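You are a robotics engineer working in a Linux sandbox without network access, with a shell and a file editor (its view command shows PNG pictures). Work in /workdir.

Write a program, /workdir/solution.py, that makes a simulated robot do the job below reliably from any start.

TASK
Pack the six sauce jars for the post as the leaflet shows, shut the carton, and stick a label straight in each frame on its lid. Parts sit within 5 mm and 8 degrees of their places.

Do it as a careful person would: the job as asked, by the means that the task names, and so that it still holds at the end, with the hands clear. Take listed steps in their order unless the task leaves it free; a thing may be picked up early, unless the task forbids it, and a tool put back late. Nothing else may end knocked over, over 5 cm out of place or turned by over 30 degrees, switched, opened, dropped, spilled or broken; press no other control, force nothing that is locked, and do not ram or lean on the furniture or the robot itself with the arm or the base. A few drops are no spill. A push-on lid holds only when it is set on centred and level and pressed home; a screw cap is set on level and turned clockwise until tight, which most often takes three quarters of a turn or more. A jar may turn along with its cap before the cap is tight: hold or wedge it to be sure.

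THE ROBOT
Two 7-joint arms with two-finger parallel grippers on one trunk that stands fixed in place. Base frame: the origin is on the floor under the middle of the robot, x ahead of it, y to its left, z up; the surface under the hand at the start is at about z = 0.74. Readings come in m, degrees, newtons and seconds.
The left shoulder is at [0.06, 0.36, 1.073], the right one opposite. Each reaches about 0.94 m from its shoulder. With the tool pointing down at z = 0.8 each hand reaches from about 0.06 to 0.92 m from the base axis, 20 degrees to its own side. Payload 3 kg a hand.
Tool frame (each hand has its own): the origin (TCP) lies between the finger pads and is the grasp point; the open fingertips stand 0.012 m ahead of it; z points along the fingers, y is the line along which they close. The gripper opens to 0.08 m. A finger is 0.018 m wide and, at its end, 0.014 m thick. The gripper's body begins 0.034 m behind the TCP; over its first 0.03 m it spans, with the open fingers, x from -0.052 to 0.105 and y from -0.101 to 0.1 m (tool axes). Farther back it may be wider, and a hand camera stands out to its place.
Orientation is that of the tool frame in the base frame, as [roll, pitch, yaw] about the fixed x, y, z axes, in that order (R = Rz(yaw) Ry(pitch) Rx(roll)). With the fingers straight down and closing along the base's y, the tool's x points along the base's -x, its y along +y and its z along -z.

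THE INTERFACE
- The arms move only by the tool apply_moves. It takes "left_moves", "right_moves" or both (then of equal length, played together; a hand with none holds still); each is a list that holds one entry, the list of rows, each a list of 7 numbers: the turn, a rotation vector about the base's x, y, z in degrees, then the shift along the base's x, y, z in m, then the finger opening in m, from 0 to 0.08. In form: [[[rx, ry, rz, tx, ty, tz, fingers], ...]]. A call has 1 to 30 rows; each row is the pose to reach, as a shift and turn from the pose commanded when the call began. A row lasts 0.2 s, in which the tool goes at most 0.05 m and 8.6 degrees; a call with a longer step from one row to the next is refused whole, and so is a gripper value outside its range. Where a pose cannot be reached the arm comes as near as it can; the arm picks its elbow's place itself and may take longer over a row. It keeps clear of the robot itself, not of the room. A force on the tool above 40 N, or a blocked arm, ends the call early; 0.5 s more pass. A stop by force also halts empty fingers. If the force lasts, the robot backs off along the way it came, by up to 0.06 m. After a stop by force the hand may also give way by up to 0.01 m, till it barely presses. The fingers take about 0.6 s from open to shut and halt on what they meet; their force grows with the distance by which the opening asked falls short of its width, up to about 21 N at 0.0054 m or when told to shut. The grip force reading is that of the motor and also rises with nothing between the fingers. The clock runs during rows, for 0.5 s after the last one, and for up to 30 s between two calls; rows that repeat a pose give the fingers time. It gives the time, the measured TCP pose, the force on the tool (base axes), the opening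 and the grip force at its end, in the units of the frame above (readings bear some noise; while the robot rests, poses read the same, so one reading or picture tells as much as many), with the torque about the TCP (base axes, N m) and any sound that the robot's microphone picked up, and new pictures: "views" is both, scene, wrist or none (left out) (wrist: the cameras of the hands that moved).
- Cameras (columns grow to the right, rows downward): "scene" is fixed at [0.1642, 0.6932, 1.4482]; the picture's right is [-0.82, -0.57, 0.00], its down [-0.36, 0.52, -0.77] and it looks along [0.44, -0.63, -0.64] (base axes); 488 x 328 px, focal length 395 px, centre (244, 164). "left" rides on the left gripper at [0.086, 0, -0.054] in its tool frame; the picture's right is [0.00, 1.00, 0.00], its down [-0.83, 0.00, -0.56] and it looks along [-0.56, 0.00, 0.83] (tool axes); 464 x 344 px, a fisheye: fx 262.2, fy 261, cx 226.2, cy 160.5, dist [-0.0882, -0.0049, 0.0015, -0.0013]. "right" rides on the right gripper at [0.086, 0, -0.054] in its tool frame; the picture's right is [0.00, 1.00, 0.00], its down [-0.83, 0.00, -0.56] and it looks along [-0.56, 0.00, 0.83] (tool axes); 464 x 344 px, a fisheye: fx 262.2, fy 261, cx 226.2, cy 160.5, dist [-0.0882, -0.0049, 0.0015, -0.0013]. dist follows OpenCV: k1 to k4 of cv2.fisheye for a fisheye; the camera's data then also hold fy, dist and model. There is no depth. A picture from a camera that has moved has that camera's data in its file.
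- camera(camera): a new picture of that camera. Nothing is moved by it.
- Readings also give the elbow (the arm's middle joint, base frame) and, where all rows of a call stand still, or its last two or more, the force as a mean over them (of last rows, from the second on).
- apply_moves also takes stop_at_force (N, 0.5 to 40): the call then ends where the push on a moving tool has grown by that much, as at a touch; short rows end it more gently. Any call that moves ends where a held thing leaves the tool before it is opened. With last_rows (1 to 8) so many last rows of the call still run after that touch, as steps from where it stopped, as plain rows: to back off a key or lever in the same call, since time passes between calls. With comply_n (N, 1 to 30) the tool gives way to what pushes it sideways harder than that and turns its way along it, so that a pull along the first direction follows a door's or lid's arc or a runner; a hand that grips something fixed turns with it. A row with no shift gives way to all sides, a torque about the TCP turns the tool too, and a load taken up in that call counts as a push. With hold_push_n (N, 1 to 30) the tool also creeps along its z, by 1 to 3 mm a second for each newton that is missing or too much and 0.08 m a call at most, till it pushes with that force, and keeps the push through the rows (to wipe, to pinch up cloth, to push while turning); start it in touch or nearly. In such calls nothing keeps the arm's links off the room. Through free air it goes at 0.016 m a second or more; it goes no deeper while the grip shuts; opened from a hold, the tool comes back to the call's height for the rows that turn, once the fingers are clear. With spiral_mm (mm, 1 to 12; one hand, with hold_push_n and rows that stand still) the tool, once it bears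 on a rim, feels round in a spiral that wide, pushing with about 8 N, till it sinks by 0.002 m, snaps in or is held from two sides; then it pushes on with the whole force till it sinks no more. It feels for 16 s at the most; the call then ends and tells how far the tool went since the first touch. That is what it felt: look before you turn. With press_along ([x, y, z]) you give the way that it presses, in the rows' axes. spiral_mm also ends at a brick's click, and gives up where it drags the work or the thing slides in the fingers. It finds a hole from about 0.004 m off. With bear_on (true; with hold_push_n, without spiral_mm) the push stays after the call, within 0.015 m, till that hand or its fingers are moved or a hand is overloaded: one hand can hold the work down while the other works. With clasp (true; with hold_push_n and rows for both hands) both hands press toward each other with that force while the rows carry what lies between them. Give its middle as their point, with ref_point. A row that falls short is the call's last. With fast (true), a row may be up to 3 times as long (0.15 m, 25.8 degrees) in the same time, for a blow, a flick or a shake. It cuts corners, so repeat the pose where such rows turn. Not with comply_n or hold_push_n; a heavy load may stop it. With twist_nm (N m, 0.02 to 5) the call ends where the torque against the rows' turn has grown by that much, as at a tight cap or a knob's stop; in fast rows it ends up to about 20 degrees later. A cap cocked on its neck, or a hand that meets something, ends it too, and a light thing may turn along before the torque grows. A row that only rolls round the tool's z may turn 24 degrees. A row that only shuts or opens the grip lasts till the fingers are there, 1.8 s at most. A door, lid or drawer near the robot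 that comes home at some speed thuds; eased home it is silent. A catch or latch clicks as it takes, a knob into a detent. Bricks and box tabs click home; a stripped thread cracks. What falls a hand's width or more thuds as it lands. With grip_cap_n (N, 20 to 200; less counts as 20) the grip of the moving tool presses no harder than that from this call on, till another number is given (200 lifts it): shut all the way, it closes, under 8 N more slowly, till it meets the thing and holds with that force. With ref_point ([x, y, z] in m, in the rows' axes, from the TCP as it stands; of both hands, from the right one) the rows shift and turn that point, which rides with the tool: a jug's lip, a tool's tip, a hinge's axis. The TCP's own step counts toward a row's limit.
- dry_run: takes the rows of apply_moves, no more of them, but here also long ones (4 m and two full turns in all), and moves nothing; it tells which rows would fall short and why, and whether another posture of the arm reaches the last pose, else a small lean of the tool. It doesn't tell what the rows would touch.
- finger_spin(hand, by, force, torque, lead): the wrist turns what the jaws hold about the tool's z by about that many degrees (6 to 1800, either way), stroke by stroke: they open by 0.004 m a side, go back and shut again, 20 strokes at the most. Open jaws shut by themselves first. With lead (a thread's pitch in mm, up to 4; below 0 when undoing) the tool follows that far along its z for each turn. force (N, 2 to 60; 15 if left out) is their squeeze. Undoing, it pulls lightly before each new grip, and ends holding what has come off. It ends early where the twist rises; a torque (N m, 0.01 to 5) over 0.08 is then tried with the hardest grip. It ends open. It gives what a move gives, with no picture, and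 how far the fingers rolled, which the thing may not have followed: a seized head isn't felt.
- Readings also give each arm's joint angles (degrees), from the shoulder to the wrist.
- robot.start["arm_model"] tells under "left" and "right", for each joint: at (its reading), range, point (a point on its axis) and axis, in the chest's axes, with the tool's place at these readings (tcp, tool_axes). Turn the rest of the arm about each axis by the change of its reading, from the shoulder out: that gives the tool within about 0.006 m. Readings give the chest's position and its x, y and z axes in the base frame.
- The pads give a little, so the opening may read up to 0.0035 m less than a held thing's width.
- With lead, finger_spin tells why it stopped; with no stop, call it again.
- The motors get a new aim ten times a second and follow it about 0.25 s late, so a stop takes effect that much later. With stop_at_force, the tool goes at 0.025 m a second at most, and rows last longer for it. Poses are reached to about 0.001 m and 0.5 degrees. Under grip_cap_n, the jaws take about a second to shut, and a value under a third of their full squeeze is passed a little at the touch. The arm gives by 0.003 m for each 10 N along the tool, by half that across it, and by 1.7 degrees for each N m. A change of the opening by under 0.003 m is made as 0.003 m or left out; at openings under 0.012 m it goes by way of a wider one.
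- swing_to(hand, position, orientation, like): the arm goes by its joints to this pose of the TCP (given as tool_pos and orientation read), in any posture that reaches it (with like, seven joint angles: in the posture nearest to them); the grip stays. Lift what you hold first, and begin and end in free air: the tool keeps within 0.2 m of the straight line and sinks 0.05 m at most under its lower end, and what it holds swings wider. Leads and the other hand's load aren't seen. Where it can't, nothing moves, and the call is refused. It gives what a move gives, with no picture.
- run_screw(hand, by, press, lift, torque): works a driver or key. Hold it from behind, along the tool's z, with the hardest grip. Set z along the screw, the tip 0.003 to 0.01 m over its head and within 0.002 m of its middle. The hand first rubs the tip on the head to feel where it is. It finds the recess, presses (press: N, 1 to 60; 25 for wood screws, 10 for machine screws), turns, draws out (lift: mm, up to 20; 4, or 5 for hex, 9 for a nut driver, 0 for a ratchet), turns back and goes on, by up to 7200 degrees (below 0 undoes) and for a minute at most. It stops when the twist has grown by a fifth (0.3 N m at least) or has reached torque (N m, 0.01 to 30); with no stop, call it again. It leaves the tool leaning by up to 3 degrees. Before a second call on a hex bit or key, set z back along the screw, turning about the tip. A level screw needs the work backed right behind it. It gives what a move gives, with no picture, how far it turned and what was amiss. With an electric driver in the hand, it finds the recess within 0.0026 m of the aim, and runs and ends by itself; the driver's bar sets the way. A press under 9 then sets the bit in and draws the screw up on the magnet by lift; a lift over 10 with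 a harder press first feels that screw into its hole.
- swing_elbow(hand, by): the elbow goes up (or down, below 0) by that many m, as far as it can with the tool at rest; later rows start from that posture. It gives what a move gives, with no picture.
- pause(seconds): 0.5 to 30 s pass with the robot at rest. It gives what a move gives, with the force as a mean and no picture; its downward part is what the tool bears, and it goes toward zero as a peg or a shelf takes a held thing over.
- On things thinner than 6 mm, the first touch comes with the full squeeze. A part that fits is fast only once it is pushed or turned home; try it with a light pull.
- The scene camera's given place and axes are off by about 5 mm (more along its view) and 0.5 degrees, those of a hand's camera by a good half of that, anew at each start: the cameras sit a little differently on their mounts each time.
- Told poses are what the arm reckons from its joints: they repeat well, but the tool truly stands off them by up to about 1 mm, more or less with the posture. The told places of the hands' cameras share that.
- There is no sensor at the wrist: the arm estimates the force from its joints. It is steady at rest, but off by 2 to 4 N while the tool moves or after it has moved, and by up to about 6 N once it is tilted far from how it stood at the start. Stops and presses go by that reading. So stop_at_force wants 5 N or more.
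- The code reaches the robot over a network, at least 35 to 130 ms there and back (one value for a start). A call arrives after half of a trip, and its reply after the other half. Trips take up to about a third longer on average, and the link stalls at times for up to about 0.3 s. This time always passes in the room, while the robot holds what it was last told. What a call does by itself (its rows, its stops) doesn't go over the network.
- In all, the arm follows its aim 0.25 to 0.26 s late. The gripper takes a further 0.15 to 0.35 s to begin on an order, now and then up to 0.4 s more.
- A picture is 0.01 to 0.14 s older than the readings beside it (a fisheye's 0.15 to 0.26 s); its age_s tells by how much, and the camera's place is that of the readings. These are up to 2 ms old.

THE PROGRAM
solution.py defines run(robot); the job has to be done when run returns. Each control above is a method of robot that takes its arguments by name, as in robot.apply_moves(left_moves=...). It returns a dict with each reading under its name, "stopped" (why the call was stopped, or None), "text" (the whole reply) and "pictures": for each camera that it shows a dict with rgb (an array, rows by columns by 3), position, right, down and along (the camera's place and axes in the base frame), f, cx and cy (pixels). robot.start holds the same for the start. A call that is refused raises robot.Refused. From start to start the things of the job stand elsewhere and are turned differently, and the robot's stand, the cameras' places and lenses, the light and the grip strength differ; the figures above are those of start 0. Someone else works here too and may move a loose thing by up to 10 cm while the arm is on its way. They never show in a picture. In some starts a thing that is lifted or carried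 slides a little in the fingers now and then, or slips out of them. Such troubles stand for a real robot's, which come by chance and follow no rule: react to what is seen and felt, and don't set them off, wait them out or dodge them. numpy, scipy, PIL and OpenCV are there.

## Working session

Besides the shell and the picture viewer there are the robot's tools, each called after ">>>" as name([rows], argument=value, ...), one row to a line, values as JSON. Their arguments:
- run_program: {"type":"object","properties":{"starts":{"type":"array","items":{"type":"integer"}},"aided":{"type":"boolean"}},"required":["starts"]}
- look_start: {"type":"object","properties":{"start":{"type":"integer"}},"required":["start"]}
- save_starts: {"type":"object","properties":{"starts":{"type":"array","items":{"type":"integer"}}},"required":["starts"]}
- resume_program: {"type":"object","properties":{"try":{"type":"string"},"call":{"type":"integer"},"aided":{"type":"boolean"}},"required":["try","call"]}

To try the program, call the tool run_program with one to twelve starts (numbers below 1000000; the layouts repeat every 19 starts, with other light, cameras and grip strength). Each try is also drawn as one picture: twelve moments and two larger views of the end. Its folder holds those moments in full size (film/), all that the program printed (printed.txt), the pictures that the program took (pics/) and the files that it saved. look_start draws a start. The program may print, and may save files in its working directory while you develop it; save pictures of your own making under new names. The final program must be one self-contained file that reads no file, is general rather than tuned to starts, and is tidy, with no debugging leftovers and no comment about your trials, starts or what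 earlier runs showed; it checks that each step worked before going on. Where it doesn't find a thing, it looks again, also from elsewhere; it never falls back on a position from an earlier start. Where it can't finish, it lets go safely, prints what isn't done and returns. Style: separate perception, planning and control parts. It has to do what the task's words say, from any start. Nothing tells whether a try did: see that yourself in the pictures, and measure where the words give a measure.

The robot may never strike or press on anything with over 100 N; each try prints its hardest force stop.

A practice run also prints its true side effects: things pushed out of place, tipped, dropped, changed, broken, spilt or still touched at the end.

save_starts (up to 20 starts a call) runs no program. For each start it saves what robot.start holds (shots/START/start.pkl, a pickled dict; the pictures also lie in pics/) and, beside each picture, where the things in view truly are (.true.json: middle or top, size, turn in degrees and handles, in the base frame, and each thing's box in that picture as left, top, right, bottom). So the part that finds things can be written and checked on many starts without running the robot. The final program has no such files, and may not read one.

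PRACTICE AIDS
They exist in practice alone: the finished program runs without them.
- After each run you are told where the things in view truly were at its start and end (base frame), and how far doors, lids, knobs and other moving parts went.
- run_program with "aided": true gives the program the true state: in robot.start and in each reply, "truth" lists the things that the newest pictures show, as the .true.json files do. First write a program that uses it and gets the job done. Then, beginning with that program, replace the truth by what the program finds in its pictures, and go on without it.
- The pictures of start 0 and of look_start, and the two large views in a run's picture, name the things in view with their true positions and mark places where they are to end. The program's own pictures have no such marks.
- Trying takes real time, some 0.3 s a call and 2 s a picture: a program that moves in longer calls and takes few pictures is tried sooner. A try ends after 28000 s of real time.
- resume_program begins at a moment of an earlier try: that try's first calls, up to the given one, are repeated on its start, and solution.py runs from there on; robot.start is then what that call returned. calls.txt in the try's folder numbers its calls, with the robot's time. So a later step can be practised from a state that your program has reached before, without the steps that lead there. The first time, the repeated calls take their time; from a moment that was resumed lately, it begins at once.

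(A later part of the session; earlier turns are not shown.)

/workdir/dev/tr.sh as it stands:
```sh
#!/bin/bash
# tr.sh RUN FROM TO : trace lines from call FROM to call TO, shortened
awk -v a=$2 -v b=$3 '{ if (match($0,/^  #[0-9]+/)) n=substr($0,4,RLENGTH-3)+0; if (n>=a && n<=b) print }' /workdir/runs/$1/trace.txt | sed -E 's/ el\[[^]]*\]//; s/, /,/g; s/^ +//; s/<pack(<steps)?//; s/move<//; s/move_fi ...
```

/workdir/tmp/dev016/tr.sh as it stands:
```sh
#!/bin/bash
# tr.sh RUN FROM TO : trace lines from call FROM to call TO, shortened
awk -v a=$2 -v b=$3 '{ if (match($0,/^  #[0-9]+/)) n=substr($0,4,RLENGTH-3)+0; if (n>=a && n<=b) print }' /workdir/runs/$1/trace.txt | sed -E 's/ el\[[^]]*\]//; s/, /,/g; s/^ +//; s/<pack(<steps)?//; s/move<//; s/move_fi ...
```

```bash
cd /workdir; dev/tr.sh 040_start111 152 200 230
```

```text
#152 t317.2 r travel<view_of n6 [551.0 163.1 921.1 | 180 -0.1 174.6] e[0.5,-0.1,-0.6] F[-1.8,-1.7,-0.4] op0.0799 gf0.0 
#153 PIC 54 r view_of<sits_one
fit_pair sleeve -> False sup 0.42/122 [588.2 159.6 754.0 | 0 0 86.1] moved [0 0.0 0 | 0 0.0 0]
fit_pair carton -> False sup 0.95/279 [614.8 94.5 740.0 | 0 0 -94.0]
misfit sleeve sits_one<g aside 0.5 high 0 lean 0 [0.2 -0.5 0 | 0 0.0 0]
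#154 t321.8 r travel<view_of n17 [591.0 122.0 921.4 | 180 -0.1 -85.5] e[0.3,0.2,-0.3] F[-0.9,-0.6,-1.0] op0.0799 gf0.1 
#155 PIC 55 r view_of<sits_one
fit_pair sleeve -> False sup 0.35/188 [587.7 159.5 754.0 | 0 0 86.0] moved [0 0.0 0 | 0 0.0 0]
fit_pair carton -> False sup 0.95/364 [614.9 94.4 740.0 | 0 0 -94.0]
misfit sleeve sits_one<g aside 0.1 high 0 lean 0 [0 0.1 0 | 0 0.0 0]
#156 PIC 56 r locate_one<g
confirm sleeve -> False sup 0.25/61 [587.7 159.5 754.0 | 0 0 86.0] moved [0 0.0 0 | 0 0.0 0]
search sleeve -> False sup 0.25/61 [587.7 159.5 754.0 | 0 0 86.0] moved [0 0.0 0 | 0 0.0 0]
#157 t326.1 r travel<view_of n11 [528.9 101.2 948.2 | 180 0.2 -135.6] e[0.3,-0.2,0.4] F[-1.5,-1.6,0.4] op0.0799 gf0.0 
#158 PIC 57 r view_of<locate_one
confirm sleeve -> False sup 0.33/57 [587.7 159.5 754.0 | 0 0 86.0] moved [0 0.0 0 | 0 0.0 0]
search sleeve -> False sup 0.33/57 [587.7 159.5 754.0 | 0 0 86.0] moved [0 0.0 0 | 0 0.0 0]
#159 t330.1 r travel<view_of n12 [507.8 181.7 948.0 | 180 0 164.6] e[0,0.1,0.2] F[-0.6,-0.5,0.6] op0.0799 gf0.1 
#160 PIC 58 r view_of<locate_one
confirm sleeve -> False sup 0.42/60 [587.7 159.5 754.0 | 0 0 86.0] moved [0 0.0 0 | 0 0.0 0]
search sleeve -> False sup 0.42/60 [587.7 159.5 754.0 | 0 0 86.0] moved [0 0.0 0 | 0 0.0 0]
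#161 t335.2 r travel<view_of n17 [608.8 78.7 947.8 | 180 0 -75.5] e[0.3,-0.6,0] F[-0.6,0.2,0.2] op0.0799 gf0.1 
#162 PIC 59 r view_of<locate_one
confirm sleeve -> False sup 0.31/58 [587.7 159.5 754.0 | 0 0 86.0] moved [0 0.0 0 | 0 0.0 0]
search sleeve -> False sup 0.31/58 [587.7 159.5 754.0 | 0 0 86.0] moved [0 0.0 0 | 0 0.0 0]
search sleeve -> False sup 0.31/58 [587.7 159.5 754.0 | 0 0 86.0] moved [0 0.0 0 | 0 0.0 0]
#163 t343.1 r travel<use n21 [419.6 -459.9 1040.0 | 180 -0.1 179.9] e[-0.4,0.1,0] F[-1.2,-0.6,1.2] op0.0799 gf0.1 
#164 t344.4 l travel<sweep n3 [419.9 500.0 1040.4 | 180 0.1 179.8] e[-0.1,0,0.4] F[-1.0,0.8,2.2] op0.0799 gf0.1 
#165 t347.2 l travel<sweep n11 [429.8 249.5 1044.8 | 180 -10.0 179.9] e[-0.2,-0.5,-0.2] F[0.6,1.2,0.5] op0.0799 gf0.1 
#166 PIC 60 l sweep<locate_one
#167 t349.6 l travel<sweep n8 [579.6 99.8 1045.0 | 180 -4.9 -179.9] e[-0.4,-0.2,0] F[-0.6,1.5,0.8] op0.0799 gf0.0 
#168 PIC 61 l sweep<locate_one
#169 t352.3 l travel<sweep n9 [719.8 340.8 1045.2 | 180 -0.1 180.0] e[-0.2,0.8,0.2] F[-0.6,1.5,1.2] op0.0799 gf0.0 
#170 PIC 62 l sweep<locate_one
#171 t355.8 l travel<use n13 [419.6 500.3 1039.7 | 180 0 180.0] e[-0.4,0.3,-0.3] F[0,1.0,1.9] op0.0799 gf0.1 
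#172 t357.0 r travel<sweep n3 [419.7 -459.9 1040.1 | 180 -0.1 180.0] e[-0.3,0.1,0.1] F[-1.9,0,-0.1] op0.0799 gf0.1 
#173 t360.0 r travel<sweep n12 [409.9 -179.4 1045.4 | 180 -9.8 179.9] e[-0.1,0.6,0.4] F[-1.6,-2.1,0.8] op0.0799 gf0.0 
#174 PIC 63 r sweep<locate_one
#175 t363.3 r travel<sweep n12 [719.7 -200.1 1044.6 | 180 -0.1 -179.9] e[-0.3,-0.1,-0.4] F[-1.7,0.2,2.1] op0.0799 gf0.0 
#176 PIC 64 r sweep<locate_one
#177 t366.1 r travel<sweep n9 [560.0 -300.1 1044.9 | 180 -5.0 179.9] e[0,-0.1,-0.1] F[-0.1,-1.1,0.3] op0.0799 gf0.1 
#178 PIC 65 r sweep<locate_one
search sleeve -> False sup 0.31/58 [587.7 159.5 754.0 | 0 0 86.0] moved [0 0.0 0 | 0 0.0 0]
#179 t371.3 r travel<use n10 [420.3 -460.4 1040.2 | 180 -0.1 -179.9] e[0.3,-0.4,0.2] F[-0.6,-1.6,0.3] op0.0799 gf0.2 
Not done: the sleeves and what follows,as the net sleeve cannot be found.
cpu 51.447536023
```

```bash
cd /workdir; for s in 100 103; do echo == $s; grep -n -i "stopped\|force" runs/040_start$s/trace.txt | grep -v "touch\|grown" | cut -c1-380 | head; done
```

```text
== 100
87:  #45 t92.1 l move<insert<pack_one n27 [560.0 105.4 758.8 | 179.9 -0.1 91.6] e[0.3, -0.2, 0.8] F[1.4, 1.8, 0.8] op0.0254 gf5.3 el[0.29, 0.27, 1.29] ["stopped in row 27 (left hand): the force on the tool changed by as much as was asked; the commanded pose now lies on the row's line, as far along as the tool got"]
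269:  #142 t304.7 r set_fingers<pick<fetch n2 [289.7 -66.6 785.2 | -179.8 -0.2 -104.9] e[-0.7, 0.1, 0.3] F[-1.8, -0.3, 0.4] op0.0483 gf1.5 el[0.21, -0.29, 1.35] ['stopped in row 2 (right hand): the held thing left the tool; the commanded pose is now the measured one']
335:  #173 t383.6 r set_fingers<pick<fetch n2 [672.6 -235.6 785.1 | -180.0 0.0 -135.0] e[-0.2, 0.1, -0.0] F[-1.5, 0.7, 0.6] op0.0485 gf2.1 el[0.33, -0.41, 1.25] ['stopped in row 2 (right hand): the held thing left the tool; the commanded pose is now the measured one']
336:  #174 t384.3 r set_fingers<pick<fetch n2 [672.5 -235.5 785.2 | -180.0 0.0 -135.0] e[-0.3, 0.2, 0.1] F[-1.6, 0.8, 0.3] op0.0489 gf3.9 el[0.33, -0.41, 1.25] ['stopped in row 2 (right hand): the held thing left the tool; the commanded pose is now the measured one']
369:  #189 t421.6 r set_fingers<pick<fetch n2 [407.4 -224.0 785.5 | 179.9 0.0 -164.9] e[-0.1, 0.0, 0.5] F[-1.1, -0.4, 0.9] op0.0449 gf19.3 el[0.22, -0.37, 1.36] ['stopped in row 2 (right hand): the held thing left the tool; the commanded pose is now the measured one']
697:  #357 t847.7 l move<let_go<stick n30 [543.0 160.4 845.8 | -176.3 0.2 92.2] e[0.1, -0.2, 4.8] F[1.4, -0.6, 2.8] op0.0258 gf0.0 el[0.22, 0.27, 1.34] ["stopped in row 29 (left hand): the force on the tool changed by as much as was asked; the commanded pose now lies on the row's line, as far along as the tool got"]
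710:  #369 t867.9 l move<press_on<stick n8 [586.2 161.2 843.9 | -179.8 -0.1 92.3] e[-0.4, -0.3, 6.7] F[-1.3, 0.4, 5.0] op0.0 gf24.2 el[0.23, 0.26, 1.33] ["stopped in row 7 (left hand): the force on the tool changed by as much as was asked; the commanded pose now lies on the row's line, as far along as the tool got"]
713:  #372 t873.5 l move<press_on<stick n8 [560.2 160.0 844.1 | -179.9 0.0 92.2] e[0.3, -0.5, 6.9] F[1.8, -1.0, 1.4] op0.0 gf24.0 el[0.22, 0.26, 1.34] ["stopped in row 6 (left hand): the force on the tool changed by as much as was asked; the commanded pose now lies on the row's line, as far along as the tool got"]
715:  #374 t877.1 l move<press_on<stick n7 [533.9 159.8 870.8 | 179.8 0.0 92.2] e[0.7, 0.3, 21.6] F[1.9, 1.3, 3.4] op0.0095 gf2.8 el[0.19, 0.28, 1.36] ['stopped in row 6 (left hand): the force on the tool passed its limit at 40 N (the readings are from after the stop); the commanded pose is now the measured one']
724:  #381 t885.4 l move<press_on<stick n8 [586.3 161.7 843.9 | -179.8 -0.0 92.2] e[-0.6, 0.1, 6.7] F[0.3, -0.2, 1.5] op0.0 gf24.5 el[0.24, 0.26, 1.33] ["stopped in row 6 (left hand): the force on the tool changed by as much as was asked; the commanded pose now lies on the row's line, as far along as the tool got"]
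== 103
113:  #59 t114.2 l set_fingers<pick<fetch n2 [548.3 371.1 781.1 | -179.8 -0.0 110.6] e[0.6, 0.1, 1.1] F[-0.2, 0.5, 0.0] op0.0028 gf0.5 el[0.26, 0.37, 1.33] ['stopped in row 1 (left hand): the force on the tool passed its limit at 40 N (the readings are from after the stop); the commanded pose is now the measured one']
233:  #125 t248.0 l set_fingers<pick<fetch n2 [625.9 -49.2 785.5 | 179.8 0.0 164.9] e[0.2, 0.5, 0.5] F[0.9, 2.1, 2.8] op0.0464 gf2.6 el[0.3, 0.19, 1.22] ['stopped in row 2 (left hand): the held thing left the tool; the commanded pose is now the measured one']
251:  #137 t275.0 l set_fingers<pick<fetch n2 [625.9 -48.8 785.4 | 179.6 0.0 164.9] e[0.1, 0.1, 0.4] F[-0.3, 1.5, 2.4] op0.0464 gf3.4 el[0.3, 0.2, 1.22] ['stopped in row 2 (left hand): the held thing left the tool; the commanded pose is now the measured one']
290:  #159 t324.7 l set_fingers<pick<fetch n2 [520.8 -43.2 786.1 | -179.9 -0.2 149.9] e[0.1, -0.4, 1.1] F[1.0, 0.6, 3.0] op0.046 gf3.6 el[0.26, 0.21, 1.28] ['stopped in row 2 (left hand): the held thing left the tool; the commanded pose is now the measured one']
325:  #175 t362.1 l set_fingers<pick<fetch n2 [552.0 -139.7 785.7 | 179.9 0.3 165.1] e[0.2, 0.1, 0.7] F[0.8, 2.3, 1.5] op0.046 gf3.4 el[0.28, 0.16, 1.22] ['stopped in row 2 (left hand): the held thing left the tool; the commanded pose is now the measured one']
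344:  #187 t387.8 l set_fingers<pick<fetch n2 [551.8 -138.9 785.8 | -180.0 0.0 165.1] e[0.3, 0.5, 0.7] F[0.4, 1.5, 2.2] op0.0468 gf6.4 el[0.28, 0.16, 1.22] ['stopped in row 2 (left hand): the held thing left the tool; the commanded pose is now the measured one']
346:  #189 t390.1 l move<pick<fetch n7 [551.8 -139.6 788.8 | -180.0 -0.1 165.1] e[0.3, -0.0, -16.2] F[-0.4, 1.2, -1.1] op0.0492 gf5.4 el[0.28, 0.16, 1.22] ['stopped in row 2 (left hand): the held thing left the tool; the commanded pose is now the measured one']
358:  #196 t404.7 l move<aim<insert n6 [767.0 106.0 847.7 | 180.0 0.1 89.8] e[-0.5, 0.1, 0.2] F[0.8, 0.6, 1.5] op0.0478 gf1.0 el[0.35, 0.29, 1.2] ['stopped in row 6 (left hand): the held thing left the tool; the commanded pose is now the measured one']
385:  #211 t439.5 l set_fingers<pick<fetch n2 [431.7 -43.6 785.7 | -179.9 0.2 135.2] e[0.1, -0.4, 0.7] F[0.0, 0.5, 1.3] op0.0464 gf3.4 el[0.24, 0.22, 1.31] ['stopped in row 2 (left hand): the held thing left the tool; the commanded pose is now the measured one']
402:  #223 t468.2 l set_fingers<pick<fetch n2 [432.5 -42.5 785.4 | 179.9 0.0 134.9] e[0.3, 0.2, 0.4] F[-0.1, 1.2, 1.4] op0.0458 gf2.3 el[0.24, 0.22, 1.31] ['stopped in row 2 (left hand): the held thing left the tool; the commanded pose is now the measured one']
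```

```bash
cd /workdir; dev/tr.sh 040_start111 118 152 250
```

```text
#118 PIC 44 l views<sits_one
fit_pair short -> True sup 0.85/98 [610.0 62.5 754.4 | 0.9 -0.5 -4.4] moved [0.8 0.3 0.4 | 0.9 -0.5 -0.1]
fit_pair carton -> True sup 0.85/278 [614.1 92.8 740.0 | 0 0 -93.7]
misfit short sits_one<g aside 2.8 high 0.9 lean 1.1 [-2.2 1.0 0.4 | 0.9 -0.5 -0.7]
Step: the sleeves.
STATE after call 119: pack_one sleeve
#120 t245.6 r travel<use n17 [420.5 -460.1 1040.2 | 180 -0.1 179.9] e[0.5,-0.1,0.2] F[-1.0,-0.2,0.8] op0.0799 gf0.1 
#121 t248.3 l travel<approach n10 [426.7 -62.6 864.8 | 180 -0.1 135.1] e[-0.4,0,-0.2] F[-1.0,0.8,1.8] op0.0678 gf0.1 
#122 PIC 46 l locate<approach<pick
confirm sleeve -> True sup 0.77/66 [425.5 -61.1 740.0 | 0 0.0 0] moved [-1.6 1.5 0 | 0 0.0 0]
confirm sleeve -> False sup 0.00/0 [452.5 -244.0 740.0 | 0 0.0 0] moved [0 0.0 0 | 0 0.0 0]
#123 t253.3 l approach<pick n6 [425.1 -60.9 816.7 | 180 0 135.1] e[-0.4,0.2,-0.3] F[0.2,2.5,1.1] op0.0678 gf0.1 
#124 PIC 47 l pick<fetch_one
confirm sleeve -> True sup 0.73/67 [425.7 -60.8 740.0 | 0 0 -45.0] moved [-0.1 0.3 0 | 0 0 0.0]
confirm sleeve -> True sup 0.78/134 [425.6 -61.0 740.0 | 0 0 -45.0] moved [0 -0.2 0 | 0 0.0 0]
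#125 t256.2 l pick<fetch n10 [425.7 -61.4 785.2 | 180 -0.1 135.1] e[0.1,-0.4,0.2] F[-0.3,1.4,0.9] op0.0678 gf0.1 
#126 t258.0 l set_fingers<pick<fetch n2 [425.5 -61.3 785.7 | 180 -0.1 135.1] e[-0.1,-0.2,0.6] F[-0.6,1.5,1.4] op0.0461 gf3.7 ['stopped in row 2 (left hand): the held thing left the tool; the commanded pose is now the measured one']
#127 t259.0 l set_fingers<pick<fetch n2 [425.5 -61.4 785.9 | 180 0 135.1] e[-0.1,-0.3,0.8] F[-0.9,1.7,3.2] op0.0461 gf5.9 
#128 t261.0 l pick<fetch n7 [425.6 -61.5 805.2 | 180 -0.1 135.1] e[0,-0.3,-0.1] F[-0.4,0.7,1.4] op0.0475 gf4.8 
#129 t265.6 l travel<carry n19 [649.6 154.2 865.2 | 180 0.2 176.2] e[-0.1,0.6,0.2] F[-0.8,1.4,1.9] op0.0475 gf5.0 
#130 PIC 48 l views<locate_parcel<aim
confirm carton -> True sup 0.99/119 [615.2 92.3 740.0 | 0 0 -93.7] moved [0.5 1.1 0 | 0 0.0 0.1]
fit_pair sleeve -> True sup 0.61/46 [648.6 153.9 816.9 | -0.2 -0.1 -3.8] moved [-1.2 -0.2 -3.3 | 0 0.1 0]
fit_pair carton -> True sup 0.99/119 [615.2 92.4 740.0 | 0 0 -93.7]
slide sleeve [1.1 -0.2 3.3 | 0 0.1 0]
misfit sleeve aim<insert_one aside 2.1 high 22.9 lean 0.3 [-2.1 0.5 22.9 | -0.2 -0.1 -0.1]
#131 t268.3 l aim<insert n8 [651.9 153.4 842.5 | 180 0.2 176.2] e[0.1,0,0.2] F[-0.6,0.8,2.6] op0.0472 gf3.0 
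#132 PIC 49 l views<locate_parcel<aim
confirm carton -> True sup 1.00/98 [615.1 92.3 740.0 | 0 0 -93.7] moved [0.1 0 0 | 0 0 -0.1]
fit_pair sleeve -> True sup 0.64/47 [650.9 153.0 792.5 | -0.2 -0.3 -3.8] moved [0 0 -1.7 | 0.1 -0.2 0]
fit_pair carton -> True sup 1.00/98 [615.1 92.4 740.0 | 0 0 -93.7]
slide sleeve [1.2 -0.3 5.0 | 0 -0.1 0]
misfit sleeve aim<insert_one aside 0.3 high -1.5 lean 0.3 [0.3 -0.2 -1.5 | -0.2 -0.3 -0.1]
#133 t273.3 l insert_one n20 [651.8 153.3 808.2 | 180 -0.1 176.2] e[-0.1,-0.2,0.8] F[-0.4,1.9,4.4] op0.0469 gf1.7 
#134 t274.8 l set_fingers<let_go<insert n2 [651.9 153.4 807.2 | 180 -0.1 176.2] e[0,0,-0.5] F[-0.8,1.6,2.3] op0.0601 gf0.0 
#135 t277.4 l insert_one n10 [651.9 153.5 867.3 | 180 -0.1 176.2] e[0,0.1,-0.2] F[-0.3,1.7,2.5] op0.0601 gf0.0 
#136 PIC 50 l views<sits_one
fit_pair sleeve -> True sup 0.89/62 [650.9 152.9 755.4 | -0.3 0.2 -93.7] moved [0.3 0.3 1.4 | -0.3 0.2 0]
fit_pair carton -> True sup 0.94/122 [615.1 92.1 740.0 | 0 0 -93.6]
misfit sleeve sits_one<g aside 0.4 high 1.4 lean 0.4 [0 0.4 1.4 | -0.3 0.2 -0.1]
STATE after call 136: pack_one sleeve
#137 t288.4 l travel<use n19 [419.4 499.7 1039.6 | 180 0.1 179.8] e[-0.6,-0.3,-0.4] F[-1.5,1.1,1.7] op0.0799 gf0.0 
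#138 t289.8 r travel<approach n3 [420.3 -460.3 1040.2 | 180 -0.1 179.9] e[0.3,-0.3,0.2] F[-2.0,-1.3,0.5] op0.0799 gf0.1 
#139 t293.6 r travel<approach n16 [465.7 -153.1 865.1 | 180 -0.2 -150.1] e[0,-0.3,0.1] F[-0.9,-0.1,0] op0.068 gf0.0 
#140 PIC 51 r locate<approach<pick
confirm sleeve -> True sup 0.85/67 [466.3 -150.0 740.0 | 0 0.0 0] moved [0.6 2.8 0 | 0 0 0.0]
confirm sleeve -> False sup 0.00/0 [369.9 -237.7 740.0 | 0 0.0 0] moved [0 0.0 0 | 0 0.0 0]
#141 t297.8 r approach<pick n6 [466.6 -150.2 816.9 | 180 0.2 -150.1] e[0.3,-0.2,-0.1] F[-1.4,-0.9,-0.3] op0.068 gf0.0 
#142 PIC 52 r pick<fetch_one
confirm sleeve -> True sup 0.79/67 [466.5 -150.2 740.0 | 0 0.0 30.0] moved [0.1 -0.2 0 | 0 0.0 0]
confirm sleeve -> True sup 0.81/134 [466.5 -150.1 740.0 | 0 0.0 30.0] moved [0 0 0.0 | 0 0.0 0]
#143 t300.8 r pick<fetch n10 [466.7 -150.4 785.3 | 180 0.2 -150.1] e[0.2,-0.3,0.3] F[-0.2,-0.2,-0.6] op0.068 gf0.1 
#144 t302.1 r set_fingers<pick<fetch n2 [466.6 -150.4 785.7 | 180 0.2 -150.1] e[0.1,-0.2,0.6] F[-0.3,-0.3,0.4] op0.0468 gf5.6 ['stopped in row 2 (right hand): the held thing left the tool; the commanded pose is now the measured one']
#145 t303.1 r set_fingers<pick<fetch n2 [466.6 -150.5 785.8 | 180 0.2 -150.1] e[0.1,-0.3,0.7] F[-0.3,-0.4,1.7] op0.0463 gf4.5 
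#146 t305.2 r pick<fetch n7 [466.2 -149.9 805.1 | 180 0.2 -150.1] e[-0.4,0.4,-0.2] F[-0.7,0.8,0.3] op0.0465 gf4.9 
#147 t310.4 r travel<carry n22 [587.4 156.8 864.8 | 180 -0.1 176.4] e[-0.3,-0.1,-0.2] F[-0.7,-0.8,-0.1] op0.049 gf0.0 
Setback: the sleeve slipped out of the fingers.
#148 t311.9 r set_fingers<back_off<recovering n2 [587.3 156.7 864.9 | 180 -0.1 176.4] e[-0.3,-0.2,0] F[-0.6,-0.7,0] op0.063 gf0.2 
#149 t313.3 r back_off<recovering n4 [587.1 156.8 875.0 | 180 -0.1 176.5] e[-0.2,0.1,0.1] F[-0.3,-1.9,0.2] op0.063 gf0.0 
#150 t314.8 l back_off<recovering n4 [419.7 499.9 1049.0 | 180 0.1 179.9] e[0.3,0.2,-0.6] F[-0.7,2.0,1.1] op0.0799 gf0.1 
#151 PIC 53 r views<sits_one
fit_pair sleeve -> False sup 0.40/62 [587.7 156.9 754.0 | 0 0 86.4] moved [0 0.0 0 | 0 0.0 0]
fit_pair carton -> False sup 0.94/135 [615.3 94.6 740.0 | 0 0 -93.9]
misfit sleeve sits_one<g aside 2.7 high 0 lean 0 [-2.7 0.3 0 | 0 0.0 0.3]
#152 t317.2 r travel<view_of n6 [551.0 163.1 921.1 | 180 -0.1 174.6] e[0.5,-0.1,-0.6] F[-1.8,-1.7,-0.4] op0.0799 gf0.0 
```

```bash
cd /workdir; dev/tr.sh 040_start100 350 390 200
```

```text
confirm lid -> True sup 0.77/254 [560.7 105.2 764.0 | 0 0.0 -87.6] moved [-0.4 0.1 0 | 0 0.0 0]
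fit_pair address label -> True sup 0.92/53 [557.9 159.3 891.3 | -90.2 0.5 -87.7] moved [0.9 -5.7 0.1 | 0 0 0.4]
fit_pair lid -> True sup 0.77/257 [560.7 105.2 764.0 | 0 0 -87.6]
slide address label [-1.1 0 -5.7 | 0 0.4 0]
#351 t828.5 l lay<stick n6 [573.7 162.2 914.2 | 160.2 0.1 92.5] e[0,0.3,-0.5] F[1.4,0.3,-0.8] op0.0004 gf27.0 
#352 t834.3 l lay<stick n26 [540.7 160.9 859.0 | 160.2 0.1 92.5] e[0.4,0.4,0.9] F[1.7,-1.1,0.3] op0.0004 gf27.0 
#353 t837.3 l lay<stick n12 [539.0 160.5 848.7 | 159.8 0.2 92.2] e[0.4,0.1,-0.4] F[1.8,-0.5,1.8] op0.0004 gf26.4 
#354 t838.1 l let_go<stick n1 [538.8 160.5 848.6 | 159.8 0.2 92.2] e[0.1,0.1,-0.4] F[1.5,-0.4,1.4] op0.0004 gf27.1 
#355 t839.7 l set_fingers<let_go<stick n3 [542.5 159.9 850.4 | 159.8 0.2 92.2] e[-0.3,-0.8,-0.2] F[1.5,-1.1,0.5] op0.0088 gf0.1 
#356 t841.3 l set_fingers<let_go<stick n3 [550.8 160.8 853.7 | 159.8 0.2 92.2] e[-0.4,-0.2,0.1] F[1.0,-1.1,-0.2] op0.0258 gf0.1 
#357 t847.7 l let_go<stick n30 [543.0 160.4 845.8 | -176.3 0.2 92.2] e[0.1,-0.2,4.8] F[1.4,-0.6,2.8] op0.0258 gf0.0 ["stopped in row 29 (left hand): the force on the tool changed by as much as was ask
#358 t848.8 l let_go<stick n3 [543.2 160.4 845.7 | -176.1 0.2 92.2] e[0.2,0,1.4] F[-0.5,-0.6,6.6] op0.0256 gf0.0 
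#359 t850.6 l set_fingers<let_go<stick n3 [542.6 160.4 845.7 | -176.6 0.2 92.2] e[1.5,0.1,0.8] F[4.0,-1.5,4.2] op0.0302 gf1.7 
#360 t852.6 l set_fingers<let_go<stick n3 [540.4 160.5 845.8 | -176.6 0.2 92.2] e[0.9,0.2,0.6] F[4.3,-0.8,4.5] op0.0342 gf0.8 
#361 t854.6 l set_fingers<let_go<stick n3 [538.3 160.8 846.0 | -176.5 0.2 92.2] e[0.5,0.5,0.5] F[4.0,-1.6,3.8] op0.0382 gf1.4 
#362 t856.6 l set_fingers<let_go<stick n3 [536.6 160.6 846.2 | -176.5 0.1 92.3] e[0.6,0.3,0.4] F[4.6,-1.5,4.5] op0.0422 gf1.1 
#363 t858.6 l set_fingers<let_go<stick n3 [534.7 160.4 845.9 | -176.5 0 92.5] e[0.5,0.1,-0.1] F[4.2,0.7,4.5] op0.0462 gf1.5 
#364 t862.0 l let_go<stick n14 [532.9 160.7 934.2 | -176.0 0.1 92.3] e[-1.8,0.3,-1.7] F[0.9,-1.5,0.2] op0.0458 gf0.0 
#365 t863.4 l set_fingers<let_go<stick n2 [532.9 160.6 934.1 | -176.0 0.1 92.3] e[-1.3,0.1,-1.3] F[0.8,-1.5,0.1] op0.0 gf24.1 
#366 PIC 117 l views<locate_parcel<press_on
confirm lid -> True sup 0.76/268 [562.0 105.6 764.0 | 0 0 -87.8] moved [-0.3 1.4 0 | 0 0 -0.2]
#368 t865.9 l press_on<stick n8 [585.9 160.9 848.1 | 180 -0.1 92.3] e[-0.7,-0.6,-1.1] F[1.5,-1.1,0.6] op0.0 gf24.1 
#369 t867.9 l press_on<stick n8 [586.2 161.2 843.9 | 180 -0.1 92.3] e[-0.4,-0.3,6.7] F[-1.3,0.4,5.0] op0.0 gf24.2 ["stopped in row 7 (left hand): the force on the tool changed by as much as was asked;
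#370 t869.8 l press_on<stick n7 [587.0 161.1 883.3 | 180 0 92.2] e[0.4,-0.4,0.1] F[1.0,-0.1,-0.5] op0.0 gf24.5 
#371 t871.8 l press_on<stick n7 [560.4 161.1 848.6 | 180 0 92.3] e[0.5,0.6,-0.6] F[1.6,-1.5,1.2] op0.0 gf23.9 
#372 t873.5 l press_on<stick n8 [560.2 160.0 844.1 | 180 0 92.2] e[0.3,-0.5,6.9] F[1.8,-1.0,1.4] op0.0 gf24.0 ["stopped in row 6 (left hand): the force on the tool changed by as much as was asked; the
#373 t875.5 l press_on<stick n7 [560.1 161.3 882.8 | 180 0 92.2] e[0.2,0.8,-0.4] F[1.5,-0.6,0.7] op0.0 gf24.0 
#374 t877.1 l press_on<stick n7 [533.9 159.8 870.8 | 180 0 92.2] e[0.7,0.3,21.6] F[1.9,1.3,3.4] op0.0095 gf2.8 ['stopped in row 6 (left hand): the force on the tool passed its limit at 40 N (the readi
Setback: the hand met something on its way.
#375 t878.3 l set_fingers<back_off<recovering n2 [532.8 160.0 869.5 | 180 0 92.2] e[-1.1,0.2,-1.3] F[1.7,0.4,0.4] op0.0231 gf0.1 
#376 t879.7 l back_off<recovering n4 [532.0 160.0 878.4 | 180 0 92.2] e[-0.8,0,-1.1] F[1.5,0.1,0.3] op0.0231 gf0.1 
#377 t881.0 r back_off<recovering n4 [398.0 -3.4 975.4 | 180 37.1 -140.1] e[-0.1,-0.1,-0.5] F[-2.9,2.7,-4.4] op0.08 gf0.0 
#378 PIC 119 l views<locate_parcel<press_on
confirm lid -> True sup 0.75/239 [562.2 105.6 764.0 | 0 0 -87.9] moved [-0.1 0.2 0 | 0 0 -0.1]
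#380 t883.6 l press_on<stick n8 [586.4 161.8 848.4 | 180 0 92.2] e[-0.5,0.2,-0.8] F[0.9,-1.3,0.6] op0.0 gf23.5 
#381 t885.4 l press_on<stick n8 [586.3 161.7 843.9 | 180 0 92.2] e[-0.6,0.1,6.7] F[0.3,-0.2,1.5] op0.0 gf24.5 ["stopped in row 6 (left hand): the force on the tool changed by as much as was asked; the
#382 t887.4 l press_on<stick n7 [587.0 161.1 883.1 | 180 0 92.2] e[0.1,-0.5,-0.1] F[1.3,-0.8,-0.5] op0.0 gf24.6 
#383 t889.3 l press_on<stick n7 [560.7 160.4 849.1 | 180 0 92.2] e[0.5,-0.2,-0.1] F[0.4,0.7,0.8] op0.0 gf24.3 
#384 t891.2 l press_on<stick n8 [560.6 160.8 843.8 | 180 0 92.2] e[0.4,0.2,6.6] F[1.2,-0.4,0.4] op0.0 gf24.5 ["stopped in row 6 (left hand): the force on the tool changed by as much as was asked; the 
#385 t893.2 l press_on<stick n7 [559.9 160.0 883.4 | 180 -0.1 92.1] e[-0.3,-0.6,0.2] F[1.1,-1.6,0.8] op0.0 gf24.1 
#386 t895.2 l press_on<stick n7 [533.6 159.4 849.1 | 180 -0.1 92.2] e[0.1,-0.2,-0.1] F[1.7,-2.0,0.8] op0.0 gf24.1 
#387 t897.0 l press_on<stick n8 [533.9 159.4 844.0 | 180 -0.1 92.2] e[0.4,-0.2,6.8] F[2.1,-1.3,1.9] op0.0 gf24.6 ["stopped in row 6 (left hand): the force on the tool changed by as much as was asked; 
#388 t899.0 l press_on<stick n7 [533.4 159.0 883.0 | 180 0 91.9] e[-0.1,-0.6,-0.2] F[-0.3,-1.1,0.5] op0.0 gf23.8 
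#389 t900.4 l press_on<stick n4 [560.3 161.1 903.1 | 180 0 91.9] e[0.1,0.5,-0.1] F[0.2,-2.3,-0.1] op0.0 gf23.7 
#390 PIC 121 l views<locate_parcel<press_on
```

```bash
cd /workdir; cat dev/xs.py; for s in 103 118; do echo == $s; awk '/Step: the net/{p=1} /Step: the jars/{p=0} p' runs/040_start$s/trace.txt | grep -E "set_fingers<pick|move<pick<fetch n7|travel<carry|Setback|slide|move<insert" | sed -E 's/ el\[[^]]*\]//; s/e\[[^]]*\] F\[[^]]*\]//; s/stopped in row ([0-9]+) \((left|right) hand\): the held thing left the tool.*/LEFT \1/' | cut -c1-150; done
```

```text
def leaflet_steps(hands, flaws):
    bench, packer = hands.bench, Packer(hands)
    yield "finding the things"
    hands.take_stock()
    for side in reversed(SIDES):
        hands.calibrate(side)
    res={}
    for part in sorted(bench.loose(SLEEVE),key=lambda t:-t.place[0])[:5]:
        goal=bench.parcel.pose@CELL_SEATS[2]
        with hands.recovering():
            for rep in range(2):
              for op in (51.5,51,50,48):
                g,view=packer.approach(part,goal) if op==51.5 else (g,None)
                arm=hands.busy
                if op!=51.5: arm.move(raised(part.pose@g,0.03),pace=CARRY)
                bench.confirm(part,[arm.look()]); tool=part.pose@g
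                arm.move(raised(tool,0.02),tool,pace=RISE)
                def st(): return '%.1f/%.1f%s'%(arm.opening*1000,arm.squeeze,'!' if arm.stopped else '')
                arm.set_fingers(op*MM); s=st()
                arm._play([raised(tool,z) for z in (.004,.008,.012,.012,.012,.012)],[op*MM]*6); s+='>'+st()
                arm._play([raised(tool,0.012)]*4,[op*MM]*4); s+='>'+st()
                arm._play([raised(tool,z) for z in (.008,.004,0,0)],[op*MM]*4)
                arm.set_fingers(0.068); res.setdefault(op,[]).append(arm.side[0]+s)
              arm.move(raised(tool,0.08),pace=CARRY)
    for op,v in res.items(): print('R',op,' '.join(v))
== 103
  #125 t248.0 l set_fingers<pick<fetch n2 [625.9 -49.2 785.5 | 179.8 0.0 164.9]  op0.0464 gf2.6 ['LEFT 2
  #126 t249.5 l set_fingers<pick<fetch n2 [625.7 -49.8 784.7 | -179.9 0.0 164.9]  op0.046 gf3.6 
  #127 t252.0 l move<pick<fetch n7 [625.6 -49.7 804.9 | -179.9 0.1 164.9]  op0.0482 gf0.1 
Setback: the net sleeve slipped out of the fingers.
  #137 t275.0 l set_fingers<pick<fetch n2 [625.9 -48.8 785.4 | 179.6 0.0 164.9]  op0.0464 gf3.4 ['LEFT 2
  #138 t276.6 l set_fingers<pick<fetch n2 [625.7 -48.8 785.4 | 180.0 0.0 164.9]  op0.0424 gf11.6 
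  #139 t278.6 l move<pick<fetch n7 [626.0 -48.6 805.0 | 180.0 0.1 164.9]  op0.0482 gf1.6 
  #140 t282.8 l move<travel<carry n17 [767.7 170.2 864.6 | -179.8 -0.2 179.9]  op0.0482 gf1.3 
    slide net sleeve [-0.2 0.2 0.5 | -0.1 -0.6 0.0]
    slide net sleeve [0.9 0.1 0.5 | -0.0 -0.1 -0.0]
  #148 t297.2 l move<insert<pack_one n21 [769.0 170.5 802.8 | -179.8 -0.2 179.9]  op0.0482 gf1.8 
  #150 t301.3 l move<insert<pack_one n10 [768.6 170.4 862.6 | -179.8 -0.2 179.9]  op0.0602 gf0.1 
  #159 t324.7 l set_fingers<pick<fetch n2 [520.8 -43.2 786.1 | -179.9 -0.2 149.9]  op0.046 gf3.6 ['LEFT 2
  #160 t326.4 l set_fingers<pick<fetch n2 [520.8 -43.0 784.8 | 180.0 0.1 150.0]  op0.0476 gf2.4 
  #161 t328.4 l move<pick<fetch n7 [520.2 -42.9 804.9 | 180.0 0.1 150.0]  op0.0472 gf1.9 
  #162 t332.7 l move<travel<carry n18 [704.9 170.8 864.5 | 180.0 -0.1 179.8]  op0.0472 gf1.7 
    slide net sleeve [0.7 0.1 -0.5 | 0.0 0.6 -0.0]
    slide net sleeve [1.6 0.1 -1.1 | -0.0 -0.5 -0.0]
  #166 t340.6 l move<insert<pack_one n21 [706.1 170.1 801.7 | 180.0 -0.5 179.8]  op0.0472 gf2.0 
  #168 t344.7 l move<insert<pack_one n10 [706.2 170.2 861.5 | 180.0 -0.5 179.8]  op0.0602 gf0.0 
  #175 t362.1 l set_fingers<pick<fetch n2 [552.0 -139.7 785.7 | 179.9 0.3 165.1]  op0.046 gf3.4 ['LEFT 2
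  #176 t363.7 l set_fingers<pick<fetch n2 [551.9 -139.6 786.0 | 179.8 0.2 165.1]  op0.0416 gf8.3 
  #177 t366.2 l move<pick<fetch n7 [551.6 -140.1 804.5 | -180.0 0.0 165.1]  op0.0478 gf0.1 
Setback: the net sleeve slipped out of the fingers.
  #187 t387.8 l set_fingers<pick<fetch n2 [551.8 -138.9 785.8 | -180.0 0.0 165.1]  op0.0468 gf6.4 ['LEFT 2
  #188 t389.4 l set_fingers<pick<fetch n2 [551.6 -139.9 784.7 | -180.0 -0.1 165.1]  op0.051 gf4.5 
  #189 t390.1 l move<pick<fetch n7 [551.8 -139.6 788.8 | -180.0 -0.1 165.1]  op0.0492 gf5.4 ['LEFT 2
  #191 t397.4 l move<travel<carry n23 [767.9 107.3 864.7 | 180.0 0.1 89.8]  op0.0492 gf5.5 
    slide net sleeve [0.8 -0.2 8.5 | 0.0 0.1 0.0]
    slide net sleeve [1.2 -0.2 9.8 | -0.0 0.3 -0.0]
  #200 t410.8 l move<insert<pack_one n20 [767.3 105.5 812.2 | 180.0 0.1 89.8]  op0.0478 gf1.7 
  #202 t414.6 l move<insert<pack_one n10 [767.6 105.4 872.3 | 180.0 0.1 89.8]  op0.0598 gf0.1 
  #211 t439.5 l set_fingers<pick<fetch n2 [431.7 -43.6 785.7 | -179.9 0.2 135.2]  op0.0464 gf3.4 ['LEFT 2
  #212 t441.1 l set_fingers<pick<fetch n2 [431.6 -43.4 785.5 | -179.9 0.2 135.2]  op0.05 gf1.9 
  #213 t443.1 l move<pick<fetch n7 [431.6 -43.3 805.2 | -179.9 0.2 135.2]  op0.0478 gf0.0 
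Setback: the net sleeve slipped out of the fingers.
  #223 t468.2 l set_fingers<pick<fetch n2 [432.5 -42.5 785.4 | 179.9 0.0 134.9]  op0.0458 gf2.3 ['LEFT 2
  #224 t469.8 l set_fingers<pick<fetch n2 [432.5 -42.6 785.1 | 179.9 0.0 134.9]  op0.0482 gf3.2 
  #225 t472.3 l move<pick<fetch n7 [432.1 -42.5 804.5 | 179.9 0.1 134.9]  op0.0418 gf9.5 
  #226 t477.2 l move<travel<carry n21 [704.5 106.7 865.4 | -179.9 0.0 -135.3]  op0.0482 gf0.2 
Setback: the net sleeve slipped out of the fingers.
  #261 t553.2 r set_fingers<pick<fetch n2 [432.7 -42.2 786.4 | 179.8 8.1 -119.9]  op0.0462 gf3.5 ['LEFT 2
  #262 t554.7 r set_fingers<pick<fetch n2 [432.6 -42.3 785.6 | 179.8 8.1 -119.9]  op0.0476 gf2.1 
  #263 t556.7 r move<pick<fetch n7 [432.9 -42.6 805.5 | 179.9 8.1 -119.9]  op0.0472 gf1.9 
  #264 t561.2 r move<travel<carry n19 [704.8 107.5 865.1 | 179.8 7.9 -134.9]  op0.0472 gf1.6 
    slide net sleeve [0.8 -0.2 -1.4 | -0.0 0.3 0.0]
    slide net sleeve [0.9 -0.1 -1.2 | 0.1 0.4 -0.0]
  #272 t575.2 r move<insert<pack_one n21 [704.3 107.2 801.7 | -179.8 8.3 -135.4]  op0.0472 gf1.5 
  #274 t579.4 r move<insert<pack_one n10 [704.1 107.7 861.9 | -179.8 8.3 -135.4]  op0.0602 gf0.0 
  #283 t603.3 l set_fingers<pick<fetch n2 [544.4 -239.7 785.6 | 180.0 0.0 180.0]  op0.0468 gf3.3 ['LEFT 2
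  #284 t604.3 l set_fingers<pick<fetch n2 [544.4 -239.7 785.6 | 180.0 0.0 180.0]  op0.0464 gf2.2 
  #285 t606.3 l move<pick<fetch n7 [544.1 -239.6 805.3 | 180.0 0.0 180.0]  op0.0464 gf1.8 
  #286 t611.9 l move<travel<carry n24 [767.2 43.4 864.3 | -179.9 0.2 90.0]  op0.0464 gf2.1 
    slide net sleeve [1.4 -0.0 0.2 | -0.0 0.3 0.0]
    slide net sleeve [1.5 0.3 0.4 | 0.1 0.6 0.0]
  #290 t619.7 l move<insert<pack_one n21 [766.4 42.5 802.8 | 179.6 0.7 90.0]  op0.0464 gf2.0 
  #292 t623.5 l move<insert<pack_one n10 [766.1 42.3 862.8 | 179.6 0.7 90.0]  op0.0604 gf0.0 
  #301 t646.5 r set_fingers<pick<fetch n2 [463.2 -189.0 785.3 | 179.8 -0.1 -150.0]  op0.046 gf3.6 ['LEFT 2
  #302 t648.0 r set_fingers<pick<fetch n2 [463.1 -189.1 785.5 | 179.8 -0.1 -150.0]  op0.046 gf3.5 
  #303 t650.6 r move<pick<fetch n7 [462.7 -188.6 804.8 | 179.8 0.0 -149.9]  op0.0476 gf0.0 
Setback: the net sleeve slipped out of the fingers.
  #313 t671.5 r set_fingers<pick<fetch n2 [462.5 -189.6 785.9 | 179.8 0.0 -149.9]  op0.0442 gf2.4 ['LEFT 2
  #314 t673.0 r set_fingers<pick<fetch n2 [463.1 -189.6 785.8 | 180.0 -0.1 -150.0]  op0.0488 gf25.5 
  #315 t676.1 r move<pick<fetch n7 [463.3 -189.4 805.4 | 180.0 0.0 -149.9]  op0.0484 gf0.1 
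Setback: the net sleeve slipped out of the fingers.
  #325 t697.7 r set_fingers<pick<fetch n2 [464.3 -189.3 786.2 | -179.9 7.8 -150.3]  op0.0462 gf3.5 ['LEFT 2
  #326 t699.2 r set_fingers<pick<fetch n2 [464.1 -189.5 785.9 | -179.9 7.8 -149.8]  op0.0462 gf4.9 
  #327 t701.2 r move<pick<fetch n7 [464.1 -190.0 805.2 | -179.9 7.8 -149.7]  op0.0476 gf4.2 
  #328 t705.9 r move<travel<carry n20 [703.9 44.4 865.5 | 179.9 8.2 -135.5]  op0.0472 gf3.9 
    slide net sleeve [2.0 -0.4 8.0 | -0.2 1.0 0.0]
    slide net sleeve [2.3 -0.2 8.0 | -0.1 0.9 0.0]
  #336 t719.7 r move<insert<pack_one n21 [703.8 45.0 811.1 | -180.0 9.2 -135.5]  op0.0468 gf1.9 
  #338 t723.7 r move<insert<pack_one n10 [704.5 44.5 871.1 | -179.8 9.0 -135.2]  op0.0596 gf0.0 
== 118
  #131 t262.2 r set_fingers<pick<fetch n2 [452.6 -142.8 786.0 | 179.9 -0.1 -165.2]  op0.0456 gf4.2 ['LEFT 2
  #132 t263.8 r set_fingers<pick<fetch n2 [452.6 -142.9 786.1 | 179.9 -0.1 -165.2]  op0.0418 gf12.0 
  #133 t266.2 r move<pick<fetch n7 [452.4 -142.8 804.8 | 179.9 -0.1 -165.2]  op0.048 gf0.0 
Setback: the net sleeve slipped out of the fingers.
  #143 t289.9 r set_fingers<pick<fetch n2 [451.6 -141.9 785.3 | 179.9 -0.1 -165.2]  op0.0456 gf4.6 ['LEFT 2
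  #144 t291.7 r set_fingers<pick<fetch n2 [451.5 -141.9 784.5 | 179.9 -0.1 -165.1]  op0.058 gf0.1 
Setback: the fingers did not get hold of the net sleeve.
  #155 t322.7 r set_fingers<pick<fetch n2 [450.3 -140.9 786.4 | 179.9 -8.1 -179.8]  op0.0512 gf4.0 ['LEFT 2
  #156 t323.7 r set_fingers<pick<fetch n2 [450.5 -140.9 785.9 | 179.9 -8.0 -179.8]  op0.049 gf3.2 
  #157 t325.7 r move<pick<fetch n7 [450.7 -140.3 805.2 | 179.9 -8.0 -179.8]  op0.0484 gf2.5 
  #158 t331.2 r move<travel<carry n24 [636.8 67.0 865.1 | 180.0 -7.9 -88.9]  op0.048 gf1.9 
    slide net sleeve [-1.0 -0.4 0.8 | -0.1 0.4 -0.0]
    slide net sleeve [-0.7 0.1 1.4 | 0.1 0.6 0.0]
  #166 t344.3 r move<insert<pack_one n20 [638.0 67.1 804.5 | -180.0 -7.6 -88.5]  op0.048 gf1.9 
  #168 t348.1 r move<insert<pack_one n10 [638.0 67.4 864.0 | -180.0 -7.6 -88.5]  op0.0601 gf0.0 
  #177 t370.1 r set_fingers<pick<fetch n2 [367.4 -156.1 784.7 | 179.9 -0.1 -149.7]  op0.0465 gf3.0 ['LEFT 2
  #178 t371.1 r set_fingers<pick<fetch n2 [367.3 -156.2 785.0 | 179.9 -0.1 -149.7]  op0.0471 gf5.2 
  #179 t373.1 r move<pick<fetch n7 [367.3 -156.1 804.6 | 179.9 -0.1 -149.7]  op0.0477 gf6.5 
  #180 t378.1 r move<travel<carry n19 [574.6 66.0 864.5 | -180.0 0.0 -178.7]  op0.0493 gf0.0 
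Setback: the net sleeve slipped out of the fingers.
  #190 t400.7 r set_fingers<pick<fetch n2 [433.0 -243.5 786.3 | -180.0 0.1 -120.2]  op0.0403 gf6.1 ['LEFT 2
  #191 t402.3 r set_fingers<pick<fetch n2 [433.1 -243.4 785.1 | 180.0 0.2 -120.1]  op0.0418 gf11.1 
  #192 t404.8 r move<pick<fetch n7 [432.9 -243.5 804.2 | 180.0 0.2 -120.1]  op0.048 gf0.1 
Setback: the net sleeve slipped out of the fingers.
  #202 t426.8 r set_fingers<pick<fetch n2 [432.5 -243.9 785.8 | 180.0 -0.2 -119.9]  op0.0418 gf1.5 ['LEFT 2
  #203 t428.3 r set_fingers<pick<fetch n2 [432.3 -243.5 785.4 | 179.9 -0.3 -119.8]  op0.0412 gf8.3 
  #204 t430.8 r move<pick<fetch n7 [432.8 -243.5 804.5 | -180.0 -0.2 -119.7]  op0.048 gf0.0 
Setback: the net sleeve slipped out of the fingers.
  #214 t453.3 r set_fingers<pick<fetch n2 [431.9 -243.3 786.3 | -179.9 -7.8 -120.1]  op0.0453 gf3.0 ['LEFT 2
  #215 t454.9 r set_fingers<pick<fetch n2 [431.8 -243.3 785.5 | -179.9 -7.9 -120.1]  op0.0484 gf1.4 
  #216 t456.9 r move<pick<fetch n7 [431.8 -243.3 805.6 | -179.9 -7.9 -120.1]  op0.0493 gf5.7 
  #217 t458.3 r move<travel<carry n21 [433.4 -242.5 880.2 | -179.9 -8.2 -120.0]  op0.0474 gf1.3 ['LEFT 5
  #218 t462.6 r move<travel<carry n18 [639.5 4.4 865.5 | 179.8 -8.0 -88.7]  op0.0471 gf1.9 
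    slide net sleeve [0.7 -0.2 1.9 | -0.1 0.5 -0.0]
    slide net sleeve [0.7 -0.0 1.6 | -0.1 0.2 -0.0]
  #226 t475.7 r move<insert<pack_one n21 [639.4 4.8 804.5 | -179.8 -7.7 -88.6]  op0.0471 gf1.9 
  #228 t479.7 r move<insert<pack_one n10 [639.0 5.3 864.6 | -179.8 -7.7 -88.6]  op0.0601 gf0.0 
  #237 t504.4 r set_fingers<pick<fetch n2 [442.9 -318.6 785.8 | 179.9 0.1 -179.9]  op0.0459 gf3.1 ['LEFT 2
  #238 t505.9 r set_fingers<pick<fetch n2 [442.8 -318.6 785.7 | 179.9 0.1 -179.9]  op0.0459 gf2.9 
  #239 t508.4 r move<pick<fetch n7 [442.4 -318.3 804.9 | 179.9 0.2 179.8]  op0.0487 gf0.1 
Setback: the net sleeve slipped out of the fingers.
  #249 t533.0 r set_fingers<pick<fetch n2 [442.4 -317.6 785.7 | -179.8 -0.3 -179.8]  op0.0462 gf2.8 ['LEFT 2
  #250 t534.5 r set_fingers<pick<fetch n2 [442.2 -317.7 785.4 | -179.8 -0.3 -179.8]  op0.045 gf17.6 
  #251 t537.0 r move<pick<fetch n7 [442.7 -317.7 804.5 | -179.8 -0.2 -179.8]  op0.0477 gf0.1 
Setback: the net sleeve slipped out of the fingers.
  #261 t562.4 r set_fingers<pick<fetch n2 [441.9 -316.6 785.8 | -179.8 8.1 -179.8]  op0.0465 gf2.9 ['LEFT 2
  #262 t563.4 r set_fingers<pick<fetch n2 [441.8 -316.7 785.9 | -179.8 8.1 -179.8]  op0.0465 gf2.7 
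  #263 t565.4 r move<pick<fetch n7 [442.4 -317.0 805.7 | -179.8 8.1 -179.8]  op0.0462 gf2.4 
  #264 t570.8 r move<travel<carry n22 [576.1 3.1 865.5 | 179.9 7.7 -133.7]  op0.0462 gf1.8 
    slide net sleeve [-0.1 0.3 -0.4 | -0.0 0.3 0.0]
    slide net sleeve [-0.3 0.3 -0.5 | 0.0 0.4 -0.0]
  #272 t584.4 r move<insert<pack_one n21 [576.4 2.3 803.0 | -179.9 8.4 -133.7]  op0.0462 gf1.9 
  #274 t588.6 r move<insert<pack_one n10 [576.7 2.3 862.6 | -179.9 8.4 -133.7]  op0.0601 gf0.1 
  #283 t611.2 r set_fingers<pick<fetch n2 [339.2 -238.4 785.6 | 179.8 -8.0 -119.9]  op0.0465 gf2.9 ['LEFT 2
  #284 t612.7 r set_fingers<pick<fetch n2 [339.1 -238.5 785.7 | 179.7 -8.0 -119.8]  op0.048 gf5.5 
  #285 t615.4 r move<pick<fetch n7 [339.2 -238.1 805.0 | 179.7 -7.9 -119.8]  op0.0477 gf0.0 
Setback: the net sleeve slipped out of the fingers.
  #295 t637.2 r set_fingers<pick<fetch n2 [337.5 -237.9 785.4 | -179.9 -8.3 -119.8]  op0.048 gf0.4 ['LEFT 2
  #296 t638.8 r set_fingers<pick<fetch n2 [337.7 -238.2 785.7 | -179.9 -8.4 -119.8]  op0.0484 gf1.8 ['LEFT 2
  #297 t640.8 r move<pick<fetch n7 [337.1 -238.0 805.2 | -179.9 -8.4 -119.8]  op0.0484 gf1.9 
  #298 t646.5 r move<travel<carry n23 [640.6 -58.5 865.4 | 180.0 -8.1 -88.9]  op0.0484 gf1.7 
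    slide net sleeve [-0.2 0.1 -0.1 | -0.0 -0.7 -0.0]
    slide net sleeve [-0.1 0.1 -0.4 | -0.1 -0.1 -0.0]
  #306 t659.8 r move<insert<pack_one n21 [640.3 -58.3 802.8 | -179.6 -8.2 -88.5]  op0.0484 gf1.9 
  #308 t663.8 r move<insert<pack_one n10 [640.3 -58.8 862.7 | -179.9 -8.1 -88.7]  op0.0605 gf0.0 
  #317 t685.3 r set_fingers<pick<fetch n2 [357.3 -327.4 786.1 | 180.0 8.1 -30.0]  op0.0484 gf0.1 ['LEFT 2
  #318 t687.0 r set_fingers<pick<fetch n2 [357.5 -327.4 785.1 | 179.9 8.0 -30.1]  op0.0487 gf2.7 
  #319 t689.0 r move<pick<fetch n7 [357.4 -327.0 805.2 | 179.9 8.0 -30.1]  op0.048 gf1.6 
  #320 t695.5 r move<travel<carry n29 [577.5 -60.0 866.3 | -179.8 8.1 -133.6]  op0.048 gf1.6 
    slide net sleeve [0.8 0.2 -1.8 | 0.0 -0.1 -0.0]
    slide net sleeve [0.8 0.1 -1.6 | -0.0 -0.4 0.0]
  #324 t703.2 r move<insert<pack_one n21 [578.8 -59.6 802.0 | -180.0 7.6 -133.6]  op0.048 gf1.6 
  #326 t707.0 r move<insert<pack_one n10 [578.2 -59.8 861.6 | -180.0 7.6 -133.6]  op0.0601 gf0.1 
```

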